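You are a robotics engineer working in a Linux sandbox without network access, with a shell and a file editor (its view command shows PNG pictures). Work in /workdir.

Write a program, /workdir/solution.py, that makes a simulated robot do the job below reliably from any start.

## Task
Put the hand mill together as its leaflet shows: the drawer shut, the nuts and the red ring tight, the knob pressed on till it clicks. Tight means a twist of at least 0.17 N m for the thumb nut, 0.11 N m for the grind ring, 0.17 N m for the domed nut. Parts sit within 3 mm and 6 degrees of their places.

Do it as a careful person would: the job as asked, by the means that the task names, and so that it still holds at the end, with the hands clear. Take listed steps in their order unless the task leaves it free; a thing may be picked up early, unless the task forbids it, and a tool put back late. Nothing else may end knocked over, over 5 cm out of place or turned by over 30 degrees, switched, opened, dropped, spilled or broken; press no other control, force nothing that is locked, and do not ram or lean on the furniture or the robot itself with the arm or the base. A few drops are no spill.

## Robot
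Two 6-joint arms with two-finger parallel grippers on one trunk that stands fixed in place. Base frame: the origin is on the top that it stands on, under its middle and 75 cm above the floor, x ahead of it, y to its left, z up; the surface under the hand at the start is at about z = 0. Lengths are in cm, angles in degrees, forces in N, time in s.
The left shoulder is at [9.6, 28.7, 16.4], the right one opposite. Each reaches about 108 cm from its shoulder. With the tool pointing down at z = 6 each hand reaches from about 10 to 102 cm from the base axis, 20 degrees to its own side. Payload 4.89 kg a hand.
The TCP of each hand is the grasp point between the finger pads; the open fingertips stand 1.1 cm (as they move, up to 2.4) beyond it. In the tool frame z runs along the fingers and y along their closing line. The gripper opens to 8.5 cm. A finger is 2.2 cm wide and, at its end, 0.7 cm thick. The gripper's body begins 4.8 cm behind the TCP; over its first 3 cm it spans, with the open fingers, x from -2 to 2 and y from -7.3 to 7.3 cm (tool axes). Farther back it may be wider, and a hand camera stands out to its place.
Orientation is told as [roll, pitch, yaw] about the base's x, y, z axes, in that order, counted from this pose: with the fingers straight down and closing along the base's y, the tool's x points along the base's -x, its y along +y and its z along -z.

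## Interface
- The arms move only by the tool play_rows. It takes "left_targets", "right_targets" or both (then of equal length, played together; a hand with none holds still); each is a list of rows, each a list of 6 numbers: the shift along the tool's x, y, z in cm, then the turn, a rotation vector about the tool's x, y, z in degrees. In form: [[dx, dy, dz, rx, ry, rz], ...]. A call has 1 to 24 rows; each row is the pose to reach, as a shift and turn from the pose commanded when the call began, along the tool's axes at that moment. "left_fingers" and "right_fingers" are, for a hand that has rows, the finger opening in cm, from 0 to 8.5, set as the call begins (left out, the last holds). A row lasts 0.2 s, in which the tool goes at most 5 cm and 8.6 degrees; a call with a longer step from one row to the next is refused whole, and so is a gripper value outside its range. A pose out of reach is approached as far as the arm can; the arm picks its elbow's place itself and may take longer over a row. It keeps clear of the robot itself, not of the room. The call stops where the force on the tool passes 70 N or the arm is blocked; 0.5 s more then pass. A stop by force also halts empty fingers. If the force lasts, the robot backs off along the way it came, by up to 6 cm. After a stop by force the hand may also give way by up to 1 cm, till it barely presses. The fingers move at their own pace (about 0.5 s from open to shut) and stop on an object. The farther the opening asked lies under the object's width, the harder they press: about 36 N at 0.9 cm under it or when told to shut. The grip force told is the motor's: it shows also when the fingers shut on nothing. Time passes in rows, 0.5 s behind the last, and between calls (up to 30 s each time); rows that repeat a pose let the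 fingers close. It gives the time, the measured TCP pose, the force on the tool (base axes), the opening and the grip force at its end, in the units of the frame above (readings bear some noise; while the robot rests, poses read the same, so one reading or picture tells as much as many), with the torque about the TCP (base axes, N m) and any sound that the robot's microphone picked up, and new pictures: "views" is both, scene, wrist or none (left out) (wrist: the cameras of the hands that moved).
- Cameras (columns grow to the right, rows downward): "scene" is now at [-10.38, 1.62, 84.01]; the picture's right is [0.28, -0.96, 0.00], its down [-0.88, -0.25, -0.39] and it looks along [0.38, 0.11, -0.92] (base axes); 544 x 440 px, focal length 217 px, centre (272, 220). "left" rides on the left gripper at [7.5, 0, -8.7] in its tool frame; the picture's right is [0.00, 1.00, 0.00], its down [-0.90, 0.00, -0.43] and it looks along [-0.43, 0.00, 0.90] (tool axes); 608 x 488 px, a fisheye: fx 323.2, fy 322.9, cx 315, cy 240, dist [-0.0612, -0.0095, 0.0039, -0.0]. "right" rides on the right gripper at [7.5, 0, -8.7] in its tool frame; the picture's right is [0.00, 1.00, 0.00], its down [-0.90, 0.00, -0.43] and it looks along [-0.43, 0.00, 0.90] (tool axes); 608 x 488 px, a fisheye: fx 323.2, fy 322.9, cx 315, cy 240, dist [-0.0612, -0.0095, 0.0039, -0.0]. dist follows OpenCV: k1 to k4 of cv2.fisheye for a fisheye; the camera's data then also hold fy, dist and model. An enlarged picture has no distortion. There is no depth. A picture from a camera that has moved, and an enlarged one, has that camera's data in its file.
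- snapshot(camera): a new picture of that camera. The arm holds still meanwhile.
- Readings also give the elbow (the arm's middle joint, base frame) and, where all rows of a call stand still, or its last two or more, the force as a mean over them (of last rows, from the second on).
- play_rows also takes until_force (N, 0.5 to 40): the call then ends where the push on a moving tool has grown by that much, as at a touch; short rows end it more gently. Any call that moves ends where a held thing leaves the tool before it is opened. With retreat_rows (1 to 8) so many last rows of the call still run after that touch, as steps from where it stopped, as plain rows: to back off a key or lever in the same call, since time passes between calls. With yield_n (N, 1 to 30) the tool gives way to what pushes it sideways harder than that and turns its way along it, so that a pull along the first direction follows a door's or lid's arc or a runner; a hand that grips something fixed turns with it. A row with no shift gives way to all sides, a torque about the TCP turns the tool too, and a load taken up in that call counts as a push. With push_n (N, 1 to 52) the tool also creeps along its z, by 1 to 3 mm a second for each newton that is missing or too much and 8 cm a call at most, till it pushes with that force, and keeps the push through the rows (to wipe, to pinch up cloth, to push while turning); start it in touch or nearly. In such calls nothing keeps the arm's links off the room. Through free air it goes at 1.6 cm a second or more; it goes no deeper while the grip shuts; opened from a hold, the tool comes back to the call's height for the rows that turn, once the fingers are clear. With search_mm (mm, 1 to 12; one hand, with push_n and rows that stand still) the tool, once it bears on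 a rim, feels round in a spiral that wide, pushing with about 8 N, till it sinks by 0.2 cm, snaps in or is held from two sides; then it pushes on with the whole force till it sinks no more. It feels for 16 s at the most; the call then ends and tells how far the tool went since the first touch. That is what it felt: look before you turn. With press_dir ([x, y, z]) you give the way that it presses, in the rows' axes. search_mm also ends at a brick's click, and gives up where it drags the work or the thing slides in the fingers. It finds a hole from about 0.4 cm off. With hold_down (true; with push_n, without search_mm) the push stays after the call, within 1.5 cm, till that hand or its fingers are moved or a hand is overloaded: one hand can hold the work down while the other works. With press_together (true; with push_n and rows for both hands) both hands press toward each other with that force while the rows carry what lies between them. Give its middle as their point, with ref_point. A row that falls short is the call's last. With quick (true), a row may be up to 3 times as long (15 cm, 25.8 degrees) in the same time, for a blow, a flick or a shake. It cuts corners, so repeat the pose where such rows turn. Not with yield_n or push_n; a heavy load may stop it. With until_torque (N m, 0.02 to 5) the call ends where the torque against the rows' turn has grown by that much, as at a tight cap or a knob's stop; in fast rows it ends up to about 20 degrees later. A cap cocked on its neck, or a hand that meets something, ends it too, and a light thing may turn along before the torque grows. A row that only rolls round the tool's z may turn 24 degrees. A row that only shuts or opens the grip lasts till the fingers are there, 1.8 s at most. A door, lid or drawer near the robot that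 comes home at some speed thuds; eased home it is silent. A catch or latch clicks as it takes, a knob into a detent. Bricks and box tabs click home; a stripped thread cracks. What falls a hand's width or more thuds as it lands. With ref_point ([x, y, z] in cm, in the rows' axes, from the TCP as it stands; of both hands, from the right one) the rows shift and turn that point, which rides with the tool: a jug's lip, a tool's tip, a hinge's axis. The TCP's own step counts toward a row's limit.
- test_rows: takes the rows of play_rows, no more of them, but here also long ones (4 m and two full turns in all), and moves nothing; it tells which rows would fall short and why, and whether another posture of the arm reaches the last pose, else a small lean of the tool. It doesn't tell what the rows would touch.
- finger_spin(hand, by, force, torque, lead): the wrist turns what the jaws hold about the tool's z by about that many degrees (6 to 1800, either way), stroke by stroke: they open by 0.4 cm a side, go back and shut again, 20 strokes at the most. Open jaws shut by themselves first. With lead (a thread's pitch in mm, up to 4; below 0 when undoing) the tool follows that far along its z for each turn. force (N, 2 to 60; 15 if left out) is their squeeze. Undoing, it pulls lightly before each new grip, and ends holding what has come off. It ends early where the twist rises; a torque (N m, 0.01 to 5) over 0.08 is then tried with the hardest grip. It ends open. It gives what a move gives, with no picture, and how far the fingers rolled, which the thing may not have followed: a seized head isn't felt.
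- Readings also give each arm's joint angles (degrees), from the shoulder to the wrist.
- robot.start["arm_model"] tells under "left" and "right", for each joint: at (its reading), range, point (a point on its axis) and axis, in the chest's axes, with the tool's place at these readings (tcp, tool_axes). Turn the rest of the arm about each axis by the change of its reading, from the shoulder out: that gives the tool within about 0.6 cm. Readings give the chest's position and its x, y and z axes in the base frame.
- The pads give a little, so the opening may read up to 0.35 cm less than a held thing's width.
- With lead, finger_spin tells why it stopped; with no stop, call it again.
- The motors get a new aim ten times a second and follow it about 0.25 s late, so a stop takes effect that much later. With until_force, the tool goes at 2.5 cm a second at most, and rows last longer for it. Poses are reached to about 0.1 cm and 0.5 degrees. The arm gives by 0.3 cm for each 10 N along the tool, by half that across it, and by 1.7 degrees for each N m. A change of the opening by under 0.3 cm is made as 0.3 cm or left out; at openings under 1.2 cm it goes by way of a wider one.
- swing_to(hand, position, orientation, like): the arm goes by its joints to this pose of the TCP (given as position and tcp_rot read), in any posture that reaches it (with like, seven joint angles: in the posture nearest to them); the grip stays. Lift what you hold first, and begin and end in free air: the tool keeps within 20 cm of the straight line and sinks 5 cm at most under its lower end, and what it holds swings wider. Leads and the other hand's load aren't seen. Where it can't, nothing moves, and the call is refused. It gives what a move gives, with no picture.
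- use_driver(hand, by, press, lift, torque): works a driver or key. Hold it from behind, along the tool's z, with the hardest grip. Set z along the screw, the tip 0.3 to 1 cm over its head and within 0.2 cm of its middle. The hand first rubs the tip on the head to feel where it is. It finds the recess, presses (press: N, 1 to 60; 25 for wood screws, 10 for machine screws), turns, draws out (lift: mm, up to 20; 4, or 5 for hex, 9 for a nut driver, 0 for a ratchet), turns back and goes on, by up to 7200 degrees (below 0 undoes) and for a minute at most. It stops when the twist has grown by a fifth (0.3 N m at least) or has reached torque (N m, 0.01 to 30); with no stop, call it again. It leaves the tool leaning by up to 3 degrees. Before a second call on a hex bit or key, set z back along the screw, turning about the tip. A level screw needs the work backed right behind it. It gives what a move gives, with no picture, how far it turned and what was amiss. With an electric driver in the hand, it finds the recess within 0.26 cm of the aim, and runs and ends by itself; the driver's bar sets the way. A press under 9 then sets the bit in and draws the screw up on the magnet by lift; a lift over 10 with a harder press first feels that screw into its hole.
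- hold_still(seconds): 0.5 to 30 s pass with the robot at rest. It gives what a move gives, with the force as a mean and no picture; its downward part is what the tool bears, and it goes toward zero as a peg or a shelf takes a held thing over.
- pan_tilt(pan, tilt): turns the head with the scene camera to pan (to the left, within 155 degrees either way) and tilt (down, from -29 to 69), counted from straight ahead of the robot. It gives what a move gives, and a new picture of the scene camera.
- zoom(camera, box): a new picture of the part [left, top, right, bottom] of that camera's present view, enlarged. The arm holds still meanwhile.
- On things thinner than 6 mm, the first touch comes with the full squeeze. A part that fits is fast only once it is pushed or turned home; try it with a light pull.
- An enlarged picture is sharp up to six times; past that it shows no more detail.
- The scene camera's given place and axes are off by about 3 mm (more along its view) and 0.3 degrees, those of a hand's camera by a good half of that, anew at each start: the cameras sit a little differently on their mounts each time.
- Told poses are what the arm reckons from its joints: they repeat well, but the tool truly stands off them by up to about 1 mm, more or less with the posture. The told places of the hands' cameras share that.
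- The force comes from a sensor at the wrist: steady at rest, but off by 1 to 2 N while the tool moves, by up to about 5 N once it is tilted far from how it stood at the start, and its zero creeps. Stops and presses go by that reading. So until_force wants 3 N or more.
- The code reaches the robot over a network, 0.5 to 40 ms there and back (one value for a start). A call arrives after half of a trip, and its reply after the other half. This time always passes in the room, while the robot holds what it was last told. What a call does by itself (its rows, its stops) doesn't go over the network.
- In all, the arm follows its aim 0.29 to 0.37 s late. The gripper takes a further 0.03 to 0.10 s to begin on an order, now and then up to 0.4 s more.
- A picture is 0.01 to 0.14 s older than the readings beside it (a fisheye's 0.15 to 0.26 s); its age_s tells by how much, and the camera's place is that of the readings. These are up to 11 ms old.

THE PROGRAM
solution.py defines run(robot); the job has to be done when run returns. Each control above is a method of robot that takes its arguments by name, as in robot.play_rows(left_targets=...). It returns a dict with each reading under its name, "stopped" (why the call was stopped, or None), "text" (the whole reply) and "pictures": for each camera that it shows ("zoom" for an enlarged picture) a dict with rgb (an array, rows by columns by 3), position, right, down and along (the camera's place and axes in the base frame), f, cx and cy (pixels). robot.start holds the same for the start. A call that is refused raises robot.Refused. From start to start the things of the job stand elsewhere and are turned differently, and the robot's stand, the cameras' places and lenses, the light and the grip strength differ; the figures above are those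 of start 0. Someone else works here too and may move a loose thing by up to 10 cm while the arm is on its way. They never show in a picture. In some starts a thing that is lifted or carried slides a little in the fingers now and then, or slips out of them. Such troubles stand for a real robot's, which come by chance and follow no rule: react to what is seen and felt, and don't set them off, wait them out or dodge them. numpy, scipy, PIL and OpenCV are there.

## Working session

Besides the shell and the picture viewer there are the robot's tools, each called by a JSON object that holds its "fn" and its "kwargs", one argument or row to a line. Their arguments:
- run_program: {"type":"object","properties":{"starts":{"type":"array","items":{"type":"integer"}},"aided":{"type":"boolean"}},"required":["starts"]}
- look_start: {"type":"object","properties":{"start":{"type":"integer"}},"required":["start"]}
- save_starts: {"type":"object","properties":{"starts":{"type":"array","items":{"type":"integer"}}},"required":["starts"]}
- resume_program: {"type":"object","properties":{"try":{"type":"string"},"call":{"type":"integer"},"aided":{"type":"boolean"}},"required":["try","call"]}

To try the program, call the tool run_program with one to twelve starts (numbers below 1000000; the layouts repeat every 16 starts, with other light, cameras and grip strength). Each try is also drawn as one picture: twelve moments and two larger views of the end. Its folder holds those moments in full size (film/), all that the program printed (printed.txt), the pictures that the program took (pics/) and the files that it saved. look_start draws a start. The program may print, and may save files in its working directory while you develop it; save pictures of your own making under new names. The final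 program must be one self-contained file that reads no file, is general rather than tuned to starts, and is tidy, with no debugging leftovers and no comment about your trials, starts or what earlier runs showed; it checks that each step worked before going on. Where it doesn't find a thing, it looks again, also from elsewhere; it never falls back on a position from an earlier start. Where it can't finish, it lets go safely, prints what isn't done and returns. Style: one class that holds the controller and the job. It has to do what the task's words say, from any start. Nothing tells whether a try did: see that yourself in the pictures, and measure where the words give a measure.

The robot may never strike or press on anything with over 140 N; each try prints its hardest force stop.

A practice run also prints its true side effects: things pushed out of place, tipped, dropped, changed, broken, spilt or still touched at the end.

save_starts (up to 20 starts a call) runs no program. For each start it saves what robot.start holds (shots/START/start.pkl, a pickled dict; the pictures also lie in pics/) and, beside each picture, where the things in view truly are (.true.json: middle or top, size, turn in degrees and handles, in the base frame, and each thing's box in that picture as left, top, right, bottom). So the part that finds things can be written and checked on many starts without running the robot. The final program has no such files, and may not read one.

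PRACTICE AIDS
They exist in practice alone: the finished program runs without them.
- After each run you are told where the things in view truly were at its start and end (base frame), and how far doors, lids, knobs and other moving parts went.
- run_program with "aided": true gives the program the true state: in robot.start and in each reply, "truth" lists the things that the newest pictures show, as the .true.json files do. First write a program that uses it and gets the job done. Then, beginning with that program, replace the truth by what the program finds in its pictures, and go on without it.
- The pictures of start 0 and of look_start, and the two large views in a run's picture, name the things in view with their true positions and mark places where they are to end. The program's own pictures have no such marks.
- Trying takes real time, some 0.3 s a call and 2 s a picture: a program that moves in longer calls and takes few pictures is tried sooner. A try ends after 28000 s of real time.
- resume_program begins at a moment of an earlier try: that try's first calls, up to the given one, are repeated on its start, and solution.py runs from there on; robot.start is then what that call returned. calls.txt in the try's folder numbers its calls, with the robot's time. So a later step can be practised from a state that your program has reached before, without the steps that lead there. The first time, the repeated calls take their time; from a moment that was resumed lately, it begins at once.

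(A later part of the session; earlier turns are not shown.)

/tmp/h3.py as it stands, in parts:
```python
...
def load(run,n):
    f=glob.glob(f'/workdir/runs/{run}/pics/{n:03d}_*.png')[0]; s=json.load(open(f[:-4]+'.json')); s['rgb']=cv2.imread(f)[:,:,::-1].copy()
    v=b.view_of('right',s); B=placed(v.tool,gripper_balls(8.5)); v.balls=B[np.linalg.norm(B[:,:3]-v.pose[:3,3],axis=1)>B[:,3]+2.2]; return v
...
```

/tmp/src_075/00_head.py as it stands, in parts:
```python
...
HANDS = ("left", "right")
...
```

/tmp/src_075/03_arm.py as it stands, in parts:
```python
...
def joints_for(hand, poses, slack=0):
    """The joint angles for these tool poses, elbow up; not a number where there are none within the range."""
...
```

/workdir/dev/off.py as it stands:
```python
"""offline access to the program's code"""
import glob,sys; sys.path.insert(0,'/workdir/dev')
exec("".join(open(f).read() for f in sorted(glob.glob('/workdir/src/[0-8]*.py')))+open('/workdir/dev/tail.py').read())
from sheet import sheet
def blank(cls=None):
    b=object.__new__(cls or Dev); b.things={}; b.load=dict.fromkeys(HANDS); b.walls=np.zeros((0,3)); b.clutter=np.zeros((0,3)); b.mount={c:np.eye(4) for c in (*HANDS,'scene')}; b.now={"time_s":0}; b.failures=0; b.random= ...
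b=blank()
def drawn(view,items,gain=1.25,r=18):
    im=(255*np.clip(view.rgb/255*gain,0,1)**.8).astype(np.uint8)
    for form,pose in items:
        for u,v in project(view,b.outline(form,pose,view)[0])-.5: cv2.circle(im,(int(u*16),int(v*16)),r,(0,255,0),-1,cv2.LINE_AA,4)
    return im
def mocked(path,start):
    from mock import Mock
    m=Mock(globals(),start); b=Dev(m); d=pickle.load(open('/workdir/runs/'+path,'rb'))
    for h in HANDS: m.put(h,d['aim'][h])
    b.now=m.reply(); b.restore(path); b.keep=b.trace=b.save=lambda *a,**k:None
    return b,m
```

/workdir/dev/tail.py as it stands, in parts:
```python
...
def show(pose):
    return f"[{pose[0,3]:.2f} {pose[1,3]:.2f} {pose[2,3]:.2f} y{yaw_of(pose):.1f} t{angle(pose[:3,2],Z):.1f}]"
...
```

{"fn": "run_program", "kwargs": {
  "starts": [204,205,206,207,208,209,210,211,212,213,214,215],
  "aided": true
}}

```text
start 204: the program ran to its end; ended at 1564 s after 719 calls; force stops 0; side effects: none; picture: runs/075_start204/film.png
truly, at the start (base frame, cm): mill case middle [21.1, 30.3, 6.9], turned 144.0 degrees; grounds drawer middle [26.0, 51.2, 1.9], turned 108.0 degrees; mill spindle middle [40.3, 0.5, 6.8], turned -90.0 degrees; cone burr middle [48.0, 41.1, 0.9], turned 31.0 degrees; ring burr middle [46.6, 53.1, 0.9], turned -75.0 degrees; bean hopper middle [11.1, 61.5, 2.1], turned -113.0 degrees; bearing bridge middle [39.9, 61.2, 0.9], turned 174.0 degrees; mill spring middle [38.9, 25.6, 0.6], turned -156.0 degrees; spring collar middle [41.9, 39.8, 0.4], turned -175.0 degrees; mill crank middle [47.7, 21.9, 1.1], turned -71.0 degrees; thumb nut middle [32.0, 14.6, 2.1], turned 31.0 degrees; thumb nut middle [21.0, 1.3, 0.7], turned -41.0 degrees; grind ring middle [45.4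, -3.8, 0.7], turned -21.0 degrees; domed nut middle [31.7, -3.3, 1.1], turned 169.0 degrees; crank knob middle [24.9, -4.2, 1.5], turned -83.0 degrees; mill parts board middle [34.8, 8.5, 1.1], turned -90.0 degrees
truly, at the end (base frame, cm): mill case middle [34.6, 29.3, 6.9], turned -175.0 degrees; grounds drawer middle [34.5, 30.5, 2.9], turned -175.0 degrees; mill spindle middle [34.6, 29.3, 11.8], turned -85.0 degrees; cone burr middle [34.6, 29.3, 7.5], turned -49.0 degrees; ring burr middle [34.6, 29.3, 7.5], turned -123.0 degrees; bean hopper middle [34.5, 29.3, 9.7], turned -130.0 degrees; bearing bridge middle [34.7, 29.3, 12.7], turned -175.0 degrees; mill spring middle [34.6, 29.3, 14.7], turned -162.0 degrees; spring collar middle [34.6, 29.3, 15.7], turned 155.0 degrees; mill crank middle [30.9, 29.0, 17.2], turned -175.0 degrees; thumb nut middle [39.9, 29.8, 13.3], turned -7.0 degrees; thumb nut middle [29.3, 28.8, 13.3], turned -48.0 degrees; grind ring middle [34.7, 29.3, 13.4], turned 100.0 degrees; domed nut middle [34.6, 29.3, 17.9], turned -159.0 degrees; crank knob middle [27.1, 28.7, 18.3], turned -105.0 degrees; hand mill leaflet middle [64.1, 33.9, 13.3], turned -90.0 degrees
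truly, parts that move: pizza box lid flap turns from 90 (shut) to 0 (open) degrees: 0 at the start, 0 to 0 on the way, 0 at the end
trying again: the crank was met too early
The hand mill is put together.

start 205: the program ran to its end; ended at 1622 s after 731 calls; force stops 0; side effects: none; picture: runs/075_start205/film.png
truly, at the start (base frame, cm): mill case middle [36.7, 10.9, 6.9], turned 178.0 degrees; grounds drawer middle [16.2, 28.5, 1.9], turned 48.0 degrees; mill spindle middle [45.5, -20.9, 6.8], turned -79.0 degrees; cone burr middle [38.3, 26.3, 0.9], turned -123.0 degrees; ring burr middle [23.7, 40.6, 0.9], turned 49.0 degrees; bean hopper middle [15.0, 7.8, 2.1], turned -65.0 degrees; bearing bridge middle [37.8, 35.3, 0.9], turned 131.0 degrees; mill spring middle [47.9, 21.3, 0.6], turned 56.0 degrees; spring collar middle [21.4, -23.8, 0.4], turned 9.0 degrees; mill crank middle [18.6, -4.4, 1.1], turned -34.0 degrees; thumb nut middle [38.4, -29.4, 0.7], turned -99.0 degrees; thumb nut middle [47.9, 2.7, 0.7], turned 177.0 degrees; grind ring middle [50.2, 27.3, 0.7], turned 77.0 degrees; domed nut middle [35.0, -20.8, 2.3], turned -21.0 degrees; crank knob middle [19.0, -17.5, 1.5], turned -89.0 degrees; hand mill leaflet middle [64.2, 12.9, 13.3], turned -91.0 degrees
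truly, at the end (base frame, cm): mill case middle [36.7, 10.5, 6.9], turned 175.0 degrees; grounds drawer middle [36.8, 11.7, 2.9], turned 175.0 degrees; mill spindle middle [36.7, 10.5, 11.8], turned -95.0 degrees; cone burr middle [36.6, 10.5, 7.5], turned -171.0 degrees; ring burr middle [36.6, 10.5, 7.5], turned 141.0 degrees; bean hopper middle [36.6, 10.5, 9.7], turned -19.0 degrees; bearing bridge middle [36.7, 10.5, 12.7], turned 175.0 degrees; mill spring middle [36.6, 10.5, 14.7], turned 33.0 degrees; spring collar middle [36.7, 10.5, 15.7], turned 71.0 degrees; mill crank middle [33.0, 10.9, 17.3], turned 174.0 degrees; thumb nut middle [31.4, 11.0, 13.3], turned -5.0 degrees; thumb nut middle [41.9, 10.0, 13.3], turned 175.0 degrees; grind ring middle [36.7, 10.5, 13.4], turned 48.0 degrees; domed nut middle [36.7, 10.5, 17.9], turned -33.0 degrees; crank knob middle [29.1, 11.3, 18.4], turned -94.0 degrees
truly, parts that move: pizza box lid flap turns from 90 (shut) to 0 (open) degrees: 0 at the start, 0 to 0 on the way, 0 at the end
trying again: the burr did not come up
trying again: the burr did not come up
trying again: the bridge was missed
The hand mill is put together.

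start 206: the program ran to its end; ended at 1904 s after 882 calls; force stops 0; side effects: none; picture: runs/075_start206/film.png
truly, at the start (base frame, cm): mill case middle [38.6, 22.3, 6.9], turned -174.0 degrees; grounds drawer middle [21.9, 17.6, 1.9], turned -56.0 degrees; mill spindle middle [40.3, -14.5, 6.8], turned -90.0 degrees; cone burr middle [39.6, -5.9, 2.3], turned 29.0 degrees; ring burr middle [24.1, 36.1, 0.9], turned 147.0 degrees; bean hopper middle [26.5, 45.1, 2.1], turned 175.0 degrees; bearing bridge middle [50.6, 49.9, 0.9], turned 64.0 degrees; mill spring middle [53.9, -11.6, 0.6], turned -70.0 degrees; spring collar middle [48.4, 4.1, 0.4], turned 132.0 degrees; mill crank middle [24.9, -16.1, 1.1], turned 111.0 degrees; thumb nut middle [41.8, 5.7, 1.1], turned 0.0 degrees; thumb nut middle [32.3, -19.8, 0.7], turned -60.0 degrees; grind ring middle [19.9, -4.2, 0.7], turned -19.0 degrees; domed nut middle [21.9, -6.7, 0.9], turned 142.0 degrees; crank knob middle [45.4, -20.8, 1.5], turned -40.0 degrees; mill parts board middle [34.8, -6.5, 1.1], turned -90.0 degrees
truly, at the end (base frame, cm): mill case middle [38.6, 22.1, 6.9], turned -177.0 degrees; grounds drawer middle [38.6, 23.4, 2.9], turned -177.0 degrees; mill spindle middle [38.6, 22.2, 11.8], turned -87.0 degrees; cone burr middle [38.6, 22.1, 7.5], turned 58.0 degrees; ring burr middle [38.6, 22.2, 7.5], turned 86.0 degrees; bean hopper middle [38.6, 22.1, 9.7], turned 165.0 degrees; bearing bridge middle [38.7, 22.2, 12.7], turned 3.0 degrees; mill spring middle [38.7, 22.2, 14.7], turned -32.0 degrees; spring collar middle [38.7, 22.2, 15.7], turned 146.0 degrees; mill crank middle [34.9, 22.0, 17.2], turned -177.0 degrees; thumb nut middle [43.9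, 22.4, 13.3], turned -100.0 degrees; thumb nut middle [33.3, 21.9, 13.3], turned 22.0 degrees; grind ring middle [38.7, 22.2, 13.4], turned 65.0 degrees; domed nut middle [38.6, 22.2, 17.9], turned 0.0 degrees; crank knob middle [31.1, 21.8, 18.3], turned -33.0 degrees; dispenser tap leaflet middle [64.2, -45.0, 13.3], turned -90.0 degrees
truly, parts that move: pizza box lid flap turns from 90 (shut) to 0 (open) degrees: 0 at the start, 0 to 0 on the way, 0 at the end
trying again: the first nut was missed
trying again: the second nut did not come up
trying again: the right hand did not arrive: stopped in row 22 (right hand): the held thing left the tool; the
The hand mill is put together.

start 207: the program ran to its end; ended at 1755 s after 773 calls; force stops 0; side effects: none; picture: runs/075_start207/film.png
truly, at the start (base frame, cm): mill case middle [36.8, 10.1, 6.9], turned 138.0 degrees; grounds drawer middle [23.2, 32.2, 1.9], turned 26.0 degrees; mill spindle middle [38.7, -21.1, 6.8], turned -90.0 degrees; cone burr middle [50.2, -7.1, 0.9], turned -29.0 degrees; ring burr middle [22.1, 44.6, 0.9], turned -66.0 degrees; bean hopper middle [21.0, 5.1, 2.1], turned -63.0 degrees; bearing bridge middle [57.7, 38.5, 0.9], turned -178.0 degrees; mill spring middle [26.3, -22.9, 2.0], turned -135.0 degrees; spring collar middle [51.2, -18.9, 0.4], turned 88.0 degrees; mill crank middle [21.2, -14.0, 1.1], turned -55.0 degrees; thumb nut middle [46.0, -1.9, 0.7], turned -15.0 degrees; thumb nut middle [49.1, 12.4, 0.7], turned -109.0 degrees; grind ring middle [22.6, -5.4, 0.7], turned 31.0 degrees; domed nut middle [37.1, -15.0, 2.3], turned 127.0 degrees; crank knob middle [32.8, -23.2, 2.9], turned 70.0 degrees; hand mill leaflet middle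 [64.2, 13.0, 13.3], turned -90.0 degrees
truly, at the end (base frame, cm): mill case middle [36.8, 10.0, 6.9], turned 134.0 degrees; grounds drawer middle [37.7, 10.9, 2.9], turned 134.0 degrees; mill spindle middle [36.8, 10.0, 11.8], turned -46.0 degrees; cone burr middle [36.8, 10.0, 7.5], turned 31.0 degrees; ring burr middle [36.8, 10.1, 7.5], turned -11.0 degrees; bean hopper middle [36.9, 10.0, 9.7], turned -56.0 degrees; bearing bridge middle [36.9, 10.0, 12.7], turned 134.0 degrees; mill spring middle [36.9, 10.0, 14.7], turned -77.0 degrees; spring collar middle [36.8, 10.0, 15.7], turned 124.0 degrees; mill crank middle [34.2, 12.7, 17.2], turned 134.0 degrees; thumb nut middle [40.5, 6.2, 13.3], turned -6.0 degrees; thumb nut middle [33.1, 13.8, 13.3], turned -169.0 degrees; grind ring middle [36.9, 10.0, 13.4], turned 48.0 degrees; domed nut middle [36.8, 10.0, 17.9], turned 45.0 degrees; crank knob middle [31.5, 15.5, 18.3], turned 51.0 degrees; hand mill leaflet middle [64.2, 13.0, 13.3], turned -90.0 degrees
truly, parts that move: pizza box lid flap turns from 90 (shut) to 0 (open) degrees: 0 at the start, 0 to 0 on the way, 0 at the end
trying again: the right hand has no clear way
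trying again: the second nut did not come up
trying again: the second nut did not come up
trying again: the second nut was missed
The hand mill is put together.

start 208: the program ran to its end; ended at 1540 s after 693 calls; force stops 0; side effects: none; picture: runs/075_start208/film.png
truly, at the start (base frame, cm): mill case middle [32.0, 9.6, 6.9], turned -90.0 degrees; grounds drawer middle [14.9, 19.7, 1.9], turned 104.0 degrees; mill spindle middle [40.3, -19.5, 6.8], turned -90.0 degrees; cone burr middle [47.2, 18.5, 0.9], turned -140.0 degrees; ring burr middle [37.9, 22.3, 0.9], turned 6.0 degrees; bean hopper middle [17.6, 33.6, 2.1], turned 178.0 degrees; bearing bridge middle [30.9, 36.1, 0.9], turned 14.0 degrees; mill spring middle [33.9, -5.8, 2.0], turned 103.0 degrees; mill crank middle [46.4, -14.7, 1.1], turned 82.0 degrees; thumb nut middle [43.5, 3.4, 0.7], turned 156.0 degrees; grind ring middle [21.1, -12.1, 0.7], turned -67.0 degrees; domed nut middle [51.6, -1.8, 0.9], turned 15.0 degrees; crank knob middle [28.8, -26.1, 1.5], turned 108.0 degrees; dispenser tap leaflet middle [64.2, -50.0, 13.3], turned -90.0 degrees; hand mill leaflet middle [64.2, 13.0, 13.3], turned -90.0 degrees; pizza box lid flap middle [38.5, 58.5, 0.2], turned to 0.0 degrees (shut 90.0, open 0.0)
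truly, at the end (base frame, cm): mill case middle [32.3, 9.7, 6.9], turned -94.0 degrees; grounds drawer middle [31.1, 9.8, 2.9], turned -94.0 degrees; mill spindle middle [32.3, 9.7, 11.8], turned -94.0 degrees; cone burr middle [32.3, 9.6, 7.5], turned -144.0 degrees; ring burr middle [32.3, 9.6, 7.5], turned -9.0 degrees; bean hopper middle [32.3, 9.6, 9.7], turned 138.0 degrees; bearing bridge middle [32.3, 9.7, 12.7], turned 87.0 degrees; mill spring middle [32.3, 9.7, 14.7], turned 134.0 degrees; spring collar middle [32.3, 9.7, 15.7], turned -115.0 degrees; mill crank middle [32.0, 6.0, 17.2], turned -94.0 degrees; thumb nut middle [32.7, 15.0, 13.3], turned 164.0 degrees; thumb nut middle [32.0, 4.4, 13.3], turned -43.0 degrees; grind ring middle [32.3, 9.7, 13.4], turned -30.0 degrees; domed nut middle [32.3, 9.6, 17.9], turned -47.0 degrees; crank knob middle [31.8, 2.1, 18.3], turned 76.0 degrees
truly, parts that move: pizza box lid flap turns from 90 (shut) to 0 (open) degrees: 0 at the start, 0 to 0 on the way, 0 at the end
trying again: the crank was met too early
The hand mill is put together.

start 209: the program ran to its end; ended at 1653 s after 741 calls; force stops 0; side effects: none; picture: runs/075_start209/film.png
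truly, at the start (base frame, cm): mill case middle [32.4, 13.8, 6.9], turned -85.0 degrees; grounds drawer middle [21.6, 30.5, 1.9], turned 150.0 degrees; mill spindle middle [38.4, -15.1, 6.8], turned -89.0 degrees; cone burr middle [51.1, 17.5, 0.9], turned -118.0 degrees; ring burr middle [43.6, 27.3, 0.9], turned -126.0 degrees; bean hopper middle [27.8, 48.3, 2.1], turned 74.0 degrees; bearing bridge middle [50.7, 47.8, 0.9], turned 161.0 degrees; mill spring middle [32.8, -26.7, 0.6], turned -32.0 degrees; spring collar middle [37.1, -28.7, 0.4], turned -89.0 degrees; mill crank middle [48.9, -18.7, 1.1], turned -111.0 degrees; thumb nut middle [40.9, -1.6, 2.1], turned -121.0 degrees; thumb nut middle [27.7, -7.8, 2.1], turned 16.0 degrees; grind ring middle [22.1, -12.6, 0.7], turned -175.0 degrees; domed nut middle [49.6, 6.5, 0.9], turned 43.0 degrees; crank knob middle [41.9, -24.1, 1.5], turned -176.0 degrees; mill parts board middle [32.8, -7.1, 1.1], turned -89.0 degrees
truly, at the end (base frame, cm): mill case middle [38.4, 13.8, 6.9], turned -93.0 degrees; grounds drawer middle [37.1, 13.9, 2.9], turned -93.0 degrees; mill spindle middle [38.4, 13.8, 11.8], turned -92.0 degrees; cone burr middle [38.4, 13.8, 7.5], turned 132.0 degrees; ring burr middle [38.4, 13.8, 7.5], turned -128.0 degrees; bean hopper middle [38.5, 13.8, 9.7], turned 11.0 degrees; bearing bridge middle [38.4, 13.8, 12.7], turned 87.0 degrees; mill spring middle [38.4, 13.8, 14.7], turned -4.0 degrees; spring collar middle [38.4, 13.8, 15.7], turned -175.0 degrees; mill crank middle [38.2, 10.1, 17.2], turned -93.0 degrees; thumb nut middle [38.1, 8.6, 13.3], turned -139.0 degrees; thumb nut middle [38.6, 19.1, 13.3], turned 19.0 degrees; grind ring middle [38.4, 13.8, 13.4],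 turned 154.0 degrees; domed nut middle [38.3, 13.7, 17.9], turned 15.0 degrees; crank knob middle [38.0, 6.2, 18.3], turned 171.0 degrees; dispenser tap leaflet middle [64.2, -45.0, 13.3], turned -90.0 degrees
truly, parts that move: pizza box lid flap turns from 90 (shut) to 0 (open) degrees: 0 at the start, 0 to 0 on the way, 0 at the end
trying again: the drawer did not come up
trying again: the right hand did not arrive: stopped in row 4 (right hand): the held thing left the tool; the
trying again: the dome is not where it was
The hand mill is put together.

start 210: the program ran to its end; ended at 3 s after 1 calls; force stops 0; side effects: none; picture: runs/075_start210/film.png
truly, at the start (base frame, cm): mill case middle [26.7, 14.5, 6.9], turned 97.0 degrees; grounds drawer middle [42.7, 14.1, 1.9], turned 103.0 degrees; mill spindle middle [42.8, -14.8, 6.8], turned -93.0 degrees; cone burr middle [40.3, 31.6, 0.9], turned 156.0 degrees; ring burr middle [39.5, 42.2, 0.9], turned -154.0 degrees; bean hopper middle [22.4, 48.8, 2.1], turned 51.0 degrees; bearing bridge middle [32.0, 33.2, 0.9], turned -89.0 degrees; mill spring middle [21.6, -2.0, 0.6], turned 30.0 degrees; spring collar middle [23.9, -23.0, 0.4], turned -23.0 degrees; mill crank middle [38.1, -24.8, 1.1], turned 45.0 degrees; thumb nut middle [50.9, -3.1, 0.7], turned -159.0 degrees; thumb nut middle [45.4, -21.0, 0.7], turned 7.0 degrees; grind ring middle [21.1, 26.7, 0.7], turned -76.0 degrees; domed nut middle [19.1, 2.4, 0.9], turned 80.0 degrees; crank knob middle [36.8, -3.2, 2.9], turned 59.0 degrees; pizza box right lid wing middle [27.8, 74.4, 0.2], turned to 0.0 degrees (shut 90.0, open 0.0)
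truly, at the end (base frame, cm): mill case middle [26.7, 14.5, 6.9], turned 97.0 degrees; grounds drawer middle [42.7, 14.1, 1.9], turned 103.0 degrees; mill spindle middle [42.8, -14.8, 6.8], turned -93.0 degrees; cone burr middle [40.3, 31.6, 0.9], turned 156.0 degrees; ring burr middle [39.5, 42.2, 0.9], turned -154.0 degrees; bean hopper middle [22.4, 48.8, 2.1], turned 51.0 degrees; bearing bridge middle [32.0, 33.2, 0.9], turned -89.0 degrees; mill spring middle [21.6, -2.0, 0.6], turned 30.0 degrees; spring collar middle [23.9, -23.0, 0.4], turned -23.0 degrees; mill crank middle [38.1, -24.8, 1.1], turned 45.0 degrees; thumb nut middle [50.9, -3.1, 0.7], turned -159.0 degrees; thumb nut middle [45.4, -21.0, 0.7], turned 7.0 degrees; grind ring middle [21.1, 26.7, 0.7], turned -76.0 degrees; domed nut middle [19.1, 2.4, 0.9], turned 80.0 degrees; crank knob middle [36.8, -3.2, 2.9], turned 59.0 degrees; pizza box right lid wing middle [27.8, 74.4, 0.2], turned to 0.0 degrees (shut 90.0, open 0.0)
truly, parts that move: pizza box right lid wing turns from 90 (shut) to 0 (open) degrees: 0 at the start, 0 to 0 on the way, 0 at the end
trying again: the left hand has no clear way
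trying again: the left hand has no clear way
trying again: the left hand has no clear way
trying again: the left hand has no clear way
trying again: the left hand has no clear way
trying again: the left hand has no clear way
trying again: the left hand has no clear way
Stopped because the left hand has no clear way. Not done: find the workplace; find the parts; make room; put t
trying again: the left hand has no clear way
trying again: the left hand has no clear way
trying again: the left hand has no clear way
trying again: the left hand has no clear way
trying again: the left hand has no clear way
trying again: the left hand has no clear way
trying again: the left hand has no clear way

start 211: the program ran to its end; ended at 1519 s after 684 calls; force stops 0; side effects: none; picture: runs/075_start211/film.png
truly, at the start (base frame, cm): mill case middle [39.4, 17.4, 6.9], turned 149.0 degrees; grounds drawer middle [18.6, 25.0, 1.9], turned 123.0 degrees; mill spindle middle [37.3, -23.8, 6.8], turned -92.0 degrees; cone burr middle [20.7, 7.8, 0.9], turned 108.0 degrees; ring burr middle [36.9, 42.8, 0.9], turned -115.0 degrees; bean hopper middle [27.6, 43.2, 2.1], turned -159.0 degrees; bearing bridge middle [49.2, 40.4, 0.9], turned 93.0 degrees; mill spring middle [21.5, 15.3, 0.6], turned 159.0 degrees; spring collar middle [21.4, -11.4, 0.4], turned 167.0 degrees; mill crank middle [48.8, -4.8, 1.1], turned 48.0 degrees; thumb nut middle [25.8, -27.6, 0.7], turned -168.0 degrees; thumb nut middle [22.8, -0.9, 0.7], turned 7.0 degrees; grind ring middle [32.2, -10.4, 2.1], turned -176.0 degrees; domed nut middle [39.8, -18.6, 2.3], turned -167.0 degrees; crank knob middle [30.1, 4.6, 1.5], turned -160.0 degrees; pizza box lid flap middle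 [38.5, 58.5, 0.2], turned to 0.0 degrees (shut 90.0, open 0.0)
truly, at the end (base frame, cm): mill case middle [39.1, 17.1, 6.9], turned 144.0 degrees; grounds drawer middle [39.8, 18.0, 2.9], turned 144.0 degrees; mill spindle middle [39.1, 17.1, 11.8], turned -125.0 degrees; cone burr middle [39.1, 17.0, 7.5], turned 61.0 degrees; ring burr middle [39.1, 17.1, 7.5], turned 154.0 degrees; bean hopper middle [39.1, 17.2, 9.7], turned 152.0 degrees; bearing bridge middle [39.1, 17.1, 12.7], turned 144.0 degrees; mill spring middle [39.1, 17.1, 14.7], turned 132.0 degrees; spring collar middle [39.1, 17.1, 15.7], turned 156.0 degrees; mill crank middle [36.0, 19.2, 17.2], turned 146.0 degrees; thumb nut middle [34.8, 20.2, 13.3], turned -161.0 degrees; thumb nut middle [43.4, 14.0, 13.3], turned -28.0 degrees; grind ring middle [39.1, 17.1, 13.4], turned -176.0 degrees; domed nut middle [39.1, 17.1, 17.9], turned -172.0 degrees; crank knob middle [32.8, 21.4, 18.4], turned 171.0 degrees
truly, parts that move: pizza box lid flap turns from 90 (shut) to 0 (open) degrees: 0 at the start, 0 to 0 on the way, 0 at the end
trying again: the burr was missed
The hand mill is put together.

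start 212: the program ran to its end; ended at 1531 s after 674 calls; force stops 0; side effects: none; picture: runs/075_start212/film.png
truly, at the start (base frame, cm): mill case middle [44.3, 16.2, 6.9], turned -72.0 degrees; grounds drawer middle [23.8, 20.6, 1.9], turned 132.0 degrees; mill spindle middle [40.3, -14.5, 6.8], turned -90.0 degrees; cone burr middle [31.4, 5.8, 0.9], turned 167.0 degrees; ring burr middle [41.1, 29.0, 0.9], turned 159.0 degrees; bean hopper middle [30.5, 34.8, 2.1], turned 6.0 degrees; bearing bridge middle [41.2, 48.6, 0.9], turned -99.0 degrees; mill spring middle [50.1, 3.2, 0.6], turned -138.0 degrees; spring collar middle [22.1, -12.5, 0.4], turned 97.0 degrees; mill crank middle [45.9, -21.8, 1.1], turned -145.0 degrees; thumb nut middle [23.8, 5.0, 0.7], turned 103.0 degrees; thumb nut middle [46.3, -9.9, 0.7], turned 38.0 degrees; grind ring middle [19.6, -1.5, 0.7], turned -110.0 degrees; domed nut middle [38.5, 0.6, 2.3], turned -47.0 degrees; crank knob middle [23.2, -0.8, 1.3], turned 160.0 degrees; hand mill leaflet middle [63.8, 17.4, 13.3], turned -91.0 degrees
truly, at the end (base frame, cm): mill case middle [44.7, 16.1, 6.9], turned -73.0 degrees; grounds drawer middle [43.5, 15.7, 2.9], turned -73.0 degrees; mill spindle middle [44.7, 16.1, 11.8], turned 16.0 degrees; cone burr middle [44.7, 16.1, 7.5], turned -47.0 degrees; ring burr middle [44.7, 16.0, 7.5], turned 153.0 degrees; bean hopper middle [44.6, 16.0, 9.7], turned -19.0 degrees; bearing bridge middle [44.7, 16.2, 12.7], turned 108.0 degrees; mill spring middle [44.7, 16.1, 14.7], turned -130.0 degrees; spring collar middle [44.7, 16.1, 15.7], turned 125.0 degrees; mill crank middle [45.8, 12.6, 17.2], turned -74.0 degrees; thumb nut middle [46.3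, 11.0, 13.3], turned 117.0 degrees; thumb nut middle [43.1, 21.1, 13.3], turned 42.0 degrees; grind ring middle [44.7, 16.2, 13.4], turned -92.0 degrees; domed nut middle [44.7, 16.1, 17.9], turned 14.0 degrees; crank knob middle [46.9, 8.8, 18.3], turned -102.0 degrees; dispenser tap leaflet middle [64.2, -45.0, 13.3], turned -90.0 degrees
truly, parts that move: pizza box lid flap turns from 90 (shut) to 0 (open) degrees: 0 at the start, 0 to 0 on the way, 0 at the end
The hand mill is put together.

start 213: the program ran to its end; ended at 1775 s after 785 calls; force stops 0; side effects: none; picture: runs/075_start213/film.png
truly, at the start (base frame, cm): mill case middle [35.2, 12.7, 6.9], turned 23.0 degrees; grounds drawer middle [6.9, 21.2, 1.9], turned -166.0 degrees; mill spindle middle [40.3, -19.5, 6.8], turned -90.0 degrees; cone burr middle [32.1, 28.5, 0.9], turned -162.0 degrees; ring burr middle [48.8, 17.1, 0.9], turned 29.0 degrees; bean hopper middle [42.6, 43.1, 2.1], turned 85.0 degrees; bearing bridge middle [41.7, 32.0, 0.9], turned 162.0 degrees; mill spring middle [14.6, 6.5, 0.6], turned -156.0 degrees; spring collar middle [46.7, -2.8, 0.4], turned -52.0 degrees; mill crank middle [36.5, -29.3, 1.1], turned 175.0 degrees; thumb nut middle [21.3, 11.4, 0.7], turned 6.0 degrees; thumb nut middle [37.3, -9.1, 2.1], turned -175.0 degrees; grind ring middle [48.5, 2.5, 0.7], turned 177.0 degrees; domed nut middle [33.4, -24.6, 0.9], turned -23.0 degrees; crank knob middle [47.9, -10.3, 1.5], turned 123.0 degrees; hand mill leaflet middle [64.2, 13.0, 13.3], turned -90.0 degrees
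truly, at the end (base frame, cm): mill case middle [37.7, 9.0, 6.9], turned 171.0 degrees; grounds drawer middle [37.8, 10.2, 2.9], turned 171.0 degrees; mill spindle middle [37.7, 9.0, 11.8], turned -100.0 degrees; cone burr middle [37.7, 9.0, 7.5], turned 70.0 degrees; ring burr middle [37.7, 9.0, 7.5], turned -40.0 degrees; bean hopper middle [37.7, 9.0, 9.7], turned 72.0 degrees; bearing bridge middle [37.8, 9.0, 12.7], turned 171.0 degrees; mill spring middle [37.8, 9.0, 14.7], turned 178.0 degrees; spring collar middle [37.7, 9.0, 15.7], turned -34.0 degrees; mill crank middle [34.1, 9.6, 17.2], turned 170.0 degrees; thumb nut middle [32.5, 9.9, 13.3], turned -21.0 degrees; thumb nut middle [42.9, 8.2, 13.3], turned 169.0 degrees; grind ring middle [37.8, 9.0, 13.4], turned -122.0 degrees; domed nut middle [37.7, 9.0, 17.9], turned -36.0 degrees; crank knob middle [30.3, 10.3, 18.3], turned 113.0 degrees
truly, parts that move: pizza box lid flap turns from 90 (shut) to 0 (open) degrees: 0 at the start, 0 to 0 on the way, 0 at the end
trying again: the drawer was missed
trying again: the collar did not come up
trying again: the dome did not come up
trying again: the dome did not come up
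The hand mill is put together.

start 214: the program ran to its end; ended at 1405 s after 637 calls; force stops 0; side effects: none; picture: runs/075_start214/film.png
truly, at the start (base frame, cm): mill case middle [35.0, 10.2, 6.9], turned -78.0 degrees; grounds drawer middle [26.9, 25.4, 1.9], turned 101.0 degrees; mill spindle middle [41.7, -19.2, 6.8], turned -91.0 degrees; cone burr middle [18.9, -2.9, 0.9], turned 145.0 degrees; ring burr middle [38.9, 25.1, 0.9], turned 79.0 degrees; bean hopper middle [24.1, 40.3, 2.1], turned 92.0 degrees; bearing bridge middle [46.2, 39.7, 0.9], turned -178.0 degrees; mill spring middle [20.3, 14.7, 0.6], turned 95.0 degrees; spring collar middle [51.5, -25.7, 0.4], turned -162.0 degrees; mill crank middle [48.6, 4.0, 1.1], turned -100.0 degrees; thumb nut middle [28.4, -21.5, 2.1], turned 102.0 degrees; thumb nut middle [23.7, -4.2, 0.7], turned -27.0 degrees; grind ring middle [50.7, -6.6, 0.7], turned 57.0 degrees; domed nut middle [41.1, -11.5, 2.3], turned 58.0 degrees; crank knob middle [22.1, -12.2, 1.5], turned 101.0 degrees; hand mill leaflet middle [64.2, 13.0, 13.3], turned -90.0 degrees
truly, at the end (base frame, cm): mill case middle [35.0, 10.3, 6.9], turned -80.0 degrees; grounds drawer middle [33.9, 10.1, 2.9], turned -79.0 degrees; mill spindle middle [35.0, 10.3, 11.8], turned -79.0 degrees; cone burr middle [35.1, 10.3, 7.5], turned 87.0 degrees; ring burr middle [35.1, 10.2, 7.5], turned 86.0 degrees; bean hopper middle [35.1, 10.2, 9.7], turned 57.0 degrees; bearing bridge middle [35.0, 10.3, 12.7], turned 101.0 degrees; mill spring middle [35.0, 10.3, 14.7], turned 75.0 degrees; spring collar middle [35.0, 10.3, 15.7], turned -76.0 degrees; mill crank middle [35.7, 6.6, 17.2], turned -79.0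 degrees; thumb nut middle [34.1, 15.5, 13.3], turned 106.0 degrees; thumb nut middle [36.0, 5.1, 13.3], turned -28.0 degrees; grind ring middle [35.0, 10.3, 13.4], turned 83.0 degrees; domed nut middle [35.0, 10.2, 17.9], turned 47.0 degrees; crank knob middle [36.4, 2.8, 18.3], turned 90.0 degrees
truly, parts that move: pizza box lid flap turns from 90 (shut) to 0 (open) degrees: 0 at the start, 0 to 0 on the way, 0 at the end
trying again: the burr was missed
The hand mill is put together.

start 215: the program ran to its end; ended at 1505 s after 658 calls; force stops 0; side effects: none; picture: runs/075_start215/film.png
truly, at the start (base frame, cm): mill case middle [26.9, 24.4, 6.9], turned 122.0 degrees; grounds drawer middle [44.4, 23.6, 1.9], turned -113.0 degrees; mill spindle middle [40.3, -19.5, 6.8], turned -90.0 degrees; cone burr middle [49.9, -15.4, 0.9], turned 40.0 degrees; ring burr middle [48.9, -1.5, 0.9], turned 115.0 degrees; bean hopper middle [33.7, 41.6, 2.1], turned 101.0 degrees; bearing bridge middle [49.3, 44.2, 0.9], turned 113.0 degrees; spring collar middle [48.6, -21.9, 0.4], turned -164.0 degrees; mill crank middle [20.0, -6.7, 1.1], turned -16.0 degrees; thumb nut middle [30.9, 0.4, 0.7], turned 103.0 degrees; thumb nut middle [42.9, 14.3, 0.7], turned 12.0 degrees; grind ring middle [33.5, 9.2, 0.7], turned 1.0 degrees; domed nut middle [20.1, 6.7, 0.9], turned -148.0 degrees; crank knob middle [29.4, -25.3, 1.5], turned 73.0 degrees; hand mill leaflet middle [64.2, 13.0, 13.3], turned -90.0 degrees; pizza box lid flap middle [38.5, 58.5, 0.2], turned to 0.0 degrees (shut 90.0, open 0.0)
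truly, at the end (base frame, cm): mill case middle [26.8, 24.3, 6.9], turned 121.0 degrees; grounds drawer middle [27.8, 25.0, 2.9], turned 121.0 degrees; mill spindle middle [26.8, 24.3, 11.8], turned 120.0 degrees; cone burr middle [26.8, 24.3, 7.5], turned -173.0 degrees; ring burr middle [26.8, 24.3, 7.5], turned 52.0 degrees; bean hopper middle [26.9, 24.3, 9.7], turned 74.0 degrees; bearing bridge middle [26.8, 24.2, 12.7], turned 121.0 degrees; mill spring middle [26.8, 24.2, 14.7], turned -122.0 degrees; spring collar middle [26.8, 24.3, 15.7], turned -113.0 degrees; mill crank middle [24.9, 27.5, 17.2], turned 121.0 degrees; thumb nut middle [24.1, 28.8, 13.3], turned 145.0 degrees; thumb nut middle [29.5, 19.7, 13.3], turned 11.0 degrees; grind ring middle [26.8, 24.2, 13.4], turned 13.0 degrees; domed nut middle [26.8, 24.3, 17.9], turned 27.0 degrees; crank knob middle [22.9, 30.8, 18.3], turned -99.0 degrees
truly, parts that move: pizza box lid flap turns from 90 (shut) to 0 (open) degrees: 0 at the start, 0 to 0 on the way, 0 at the end
The hand mill is put together.
```

```bash
cd /workdir; cat runs/075_start210/calls.txt; ls runs/075_start210; cat > /tmp/t3.py <<'E'
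exec(open('/workdir/dev/off.py').read())
d=pickle.load(open('/workdir/runs/075_start210/state_0.pkl','rb'))
for h in HANDS:
    print(h, show(d['aim'][h]), joints_for(h,[d['aim'][h]],slack=40).round(), show(d['parked'][h].pose), joints_for(h,[d['parked'][h].pose],slack=4).round())
E
python /tmp/t3.py; for r in runs/075_*; do grep -h "press .*heard" $r/log.txt | cut -c1-150; done
```

```text
1 3.5 s play_rows
calls.txt
film
film.png
log.txt
pics
printed.txt
solution.py
state_0.pkl
left [31.76 77.75 36.60 y-180.0 t180.0] [[-72. -10.  96.  86.  90. -72.]] [31.26 76.14 44.86 y-180.0 t180.0] [[nan nan nan nan nan nan]]
right [38.31 6.57 37.82 y-180.0 t179.9] [[43. 11. 74. 84. 90. 43.]] [46.30 -28.60 44.86 y180.0 t180.0] [[  0. -10.  84.  74.  90.  -0.]]
#702 1519s/1493 press [29.58, 23.51, 18.88] [-0.5, -7.2, 53.4] F [-7.4, -6.6, 12.7] T [-0.08, -0.08, 0.04] o 2.75 20.6 heard: snap
#718 1594s/1445 press [29.91, 6.33, 18.91] [6.4, 0.8, -68.9] F [-5.0, -2.7, 7.9] T [-0.12, 0.33, 0.02] o 2.73 38.6 heard: snap
#865 1860s/1642 press [32.55, 17.22, 19.19] [-2.2, -6.8, 58.4] F [-5.6, -4.1, 9.2] T [-0.05, -0.01, 0.04] o 2.72 20.5 heard: snap
#756 1714s/1623 press [29.1, 11.13, 19.14] [-6.4, -3.3, 55.4] F [-7.7, 0.5, 9.9] T [0.01, 0.1, -0.05] o 2.71 42.1 heard: snap
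#680 1516s/1414 press [37.85, 3.86, 19.03] [-0.9, 6.8, -54.2] F [2.1, -2.4, 10.3] T [0.03, -0.05, -0.03] o 2.77 33.5 heard: snap
#728 1625s/1559 press [43.63, 7.81, 19.2] [6.5, -0.7, 43.3] F [2.8, -4.0, 9.5] T [-0.11, -0.02, 0.03] o 2.73 31.3 heard: snap
#668 1479s/1417 press [31.16, 16.16, 19.16] [-5.2, -5.0, 55.1] F [-2.6, -0.8, 9.2] T [0.04, -0.16, 0.03] o 2.75 32.8 heard: snap
#660 1497s/1363 press [40.02, 9.74, 19.18] [-6.5, -2.9, 118.1] F [-2.7, -5.2, 10.6] T [-0.18, 0.16, 0.01] o 2.75 42.8 heard: snap
#769 1734s/1552 press [30.78, 5.4, 19.22] [-2.3, -6.8, 47.4] F [-6.1, -3.9, 8.0] T [0.05, -0.05, 0.01] o 2.72 44.5 heard: snap
#624 1380s/1315 press [41.14, 5.23, 19.17] [-1.4, 6.8, -51.0] F [2.0, -2.9, 8.3] T [0.09, 0.09, 0.05] o 2.75 26.8 heard: snap
#641 1464s/1338 press [34.4, 21.31, 19.05] [-1.2, 6.8, -31.7] F [3.9, -3.6, 9.4] T [0.14, -0.03, 0.04] o 2.76 36.3 heard: snap
```

```bash
cd /workdir; for r in 205 207 213; do echo == $r; grep -h -B5 "did not come up" runs/075_start$r/log.txt | grep -v "still there\|candidates" | cut -c1-215; done | head -60
```

```text
== 205
#236 576s/642 sits cone [36.61 10.40 6.78 y176.6 t0.4] share 0.73 moved [-0.06 -0.05 -0.3 ] [-0.11 -0.34 -0.  ] | true err [ 0.1  -0.01 -0.18] yaw -121 tilt 0
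#236 576s/642 STEP 7 put the burr in
#236 576s/652 plan burr left lean 30 cost 1.525 [24.22 40.51 3.09 y172.6 t150.0] [36.63 9.81 9.78 y86.6 t150.0]
#238 582s/655 last look burr [23.56 40.58 -0.01 y-142.4 t0.0] share 0.79 moved [-0.02 -0.01  0.01] [ 0. -0. -0.] | true err [0.14 0.02 0.01] yaw 49 tilt 0
  STOP 242 play_rows stopped in row 9 (left hand): the held thing left the tool; the commanded pose is now the measured one
trying again: the burr did not come up
--
#260 622s/675 judge burr 2 l [24.50 37.73 -0.01 y19.9 t0.0] score 0.89 lead 0.50 colour 0.39 | true err [-0.   -0.03  0.01] yaw 52 tilt 0
#260 622s/681 plan burr right lean 30 cost 1.525 [25.13 37.62 3.09 y170.0 t150.0] [36.71 11.09 9.78 y-93.4 t150.0]
#265 641s/690 last look burr [24.61 37.72 -0.01 y19.9 t0.0] share 0.67 moved [ 0.1  -0.01  0.  ] [-0.  0. -0.] | true err [-0.11 -0.02  0.01] yaw 52 tilt 0
  STOP 269 play_rows stopped in row 9 (right hand): the held thing left the tool; the commanded pose is now the measured one
trying again: the burr did not come up
== 207
#378 917s/969 tight first nut 6.009639991775013 0.3
#379 918s/969 STEP 11 screw the second nut tight
#379 918s/969 plan second nut right lean 0 cost 0.65 [45.99 -1.89 2.73 y-154.7 t180.0] [40.70 6.40 15.95 y-132.4 t180.0]
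#382 926s/973 last look second nut [46.10 -1.91 0.01 y40.3 t0.0] share 0.43 moved [ 0.11 -0.02  0.  ] [0. 0. 0.] | true err [-0.1   0.01 -0.01] yaw -15 tilt 0
  STOP 386 play_rows stopped in row 7 (right hand): the held thing left the tool; the commanded pose is now the measured one
trying again: the second nut did not come up
--
#416 1022s/1086 lowered second nut 0.17 [28.05, 19.8, 2.89] [-0.1, 44.9, 109.8] F [0.4, 1.4, 0.3] T [-0.16, -0.02, -0.07] o 1.4 41.7
#424 1036s/1094 judge second nut 2 r [29.12 19.20 1.05 y-69.9 t91.5] score 1.03 lead 0.30 colour 0.19 | true err [-0.06 -0.06  0.07] yaw 110 tilt 90
#424 1036s/1095 shift second nut left 45 [26.73 18.32 2.59 y-159.9 t133.5] [39.88 30.36 2.51 y160.0 t135.0]
#427 1047s/1099 last look second nut [29.04 19.19 1.05 y-69.9 t91.5] share 0.65 moved [-0.08 -0.01 -0.  ] [ 0. -0.  0.] | true err [ 0.02 -0.05  0.07] yaw 110 tilt 90
  STOP 431 play_rows stopped in row 8 (left hand): the held thing left the tool; the commanded pose is now the measured one
trying again: the second nut did not come up
== 213
#517 1208s/1173 sits spring [37.64 9.15 14.33 y170.9 t0.2] share 0.87 moved [0.05 0.06 0.2 ] [-0.02  0.15 -0.  ] | true err [ 0.06 -0.15 -0.18] yaw -177 tilt 0
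#517 1208s/1173 STEP 14 put the collar on
#517 1208s/1173 plan collar right lean 0 cost 1.1 [46.70 -2.81 2.69 y-80.5 t180.0] [37.59 9.10 17.98 y-69.1 t180.0]
#519 1211s/1175 last look collar [46.68 -2.63 -0.00 y159.5 t0.0] share 0.93 moved [-0.02  0.18  0.  ] [0. 0. 0.] | true err [ 0.02 -0.17 -0.01] yaw -52 tilt 0
  STOP 523 play_rows stopped in row 6 (right hand): the held thing left the tool; the commanded pose is now the measured one
trying again: the collar did not come up
--
#618 1400s/1289 sits crank [37.71 8.92 16.47 y-144.4 t11.3] share 0.80 moved [ 0.07 -0.    0.16] [ 6.5  -9.25  0.01] | true err [-0.03 -0.01 -0.13] yaw -144 tilt 11
#618 1400s/1289 STEP 16 screw the domed nut tight
#618 1400s/1290 plan dome left lean 0 cost 0.65 [33.39 -24.65 2.72 y75.6 t180.0] [37.64 8.92 20.33 y80.6 t180.0]
#620 1404s/1292 last look dome [33.39 -24.64 0.00 y-104.4 t0.0] share 0.57 moved [-0.    0.01 -0.  ] [ 0. -0. -0.] | true err [0.01 0.04 0.05] yaw -23 tilt 0
  STOP 624 play_rows stopped in row 7 (left hand): the held thing left the tool; the commanded pose is now the measured one
trying again: the dome did not come up
--
#644 1456s/1321 judge dome 3 r [33.71 -37.29 -0.00 y-135.4 t0.0] score 0.32 lead 0.13 colour 0.49 | true err [-1.41 12.59  0.05] yaw -36 tilt 0
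#649 1472s/1330 judge dome 2 r [32.24 -24.63 0.00 y1.8 t0.0] score 0.71 lead 0.36 colour 0.37 | true err [ 0.06 -0.07  0.05] yaw -36 tilt 0
#649 1472s/1330 plan dome left lean 0 cost 0.65 [32.24 -24.63 2.72 y106.8 t180.0] [37.64 8.92 20.33 y140.6 t180.0]
#653 1485s/1335 last look dome [32.27 -24.73 0.00 y1.8 t0.0] share 0.54 moved [ 0.03 -0.1  -0.  ] [-0.  0.  0.] | true err [0.03 0.03 0.05] yaw -36 tilt 0
  STOP 657 play_rows stopped in row 6 (left hand): the held thing left the tool; the commanded pose is now the measured one
trying again: the dome did not come up
```

{"fn": "save_starts", "kwargs": {
  "starts": [210]
}}

```text
shots/210: start.pkl, pics/000_scene.true.json, pics/000_right.true.json, pics/000_left.true.json
```

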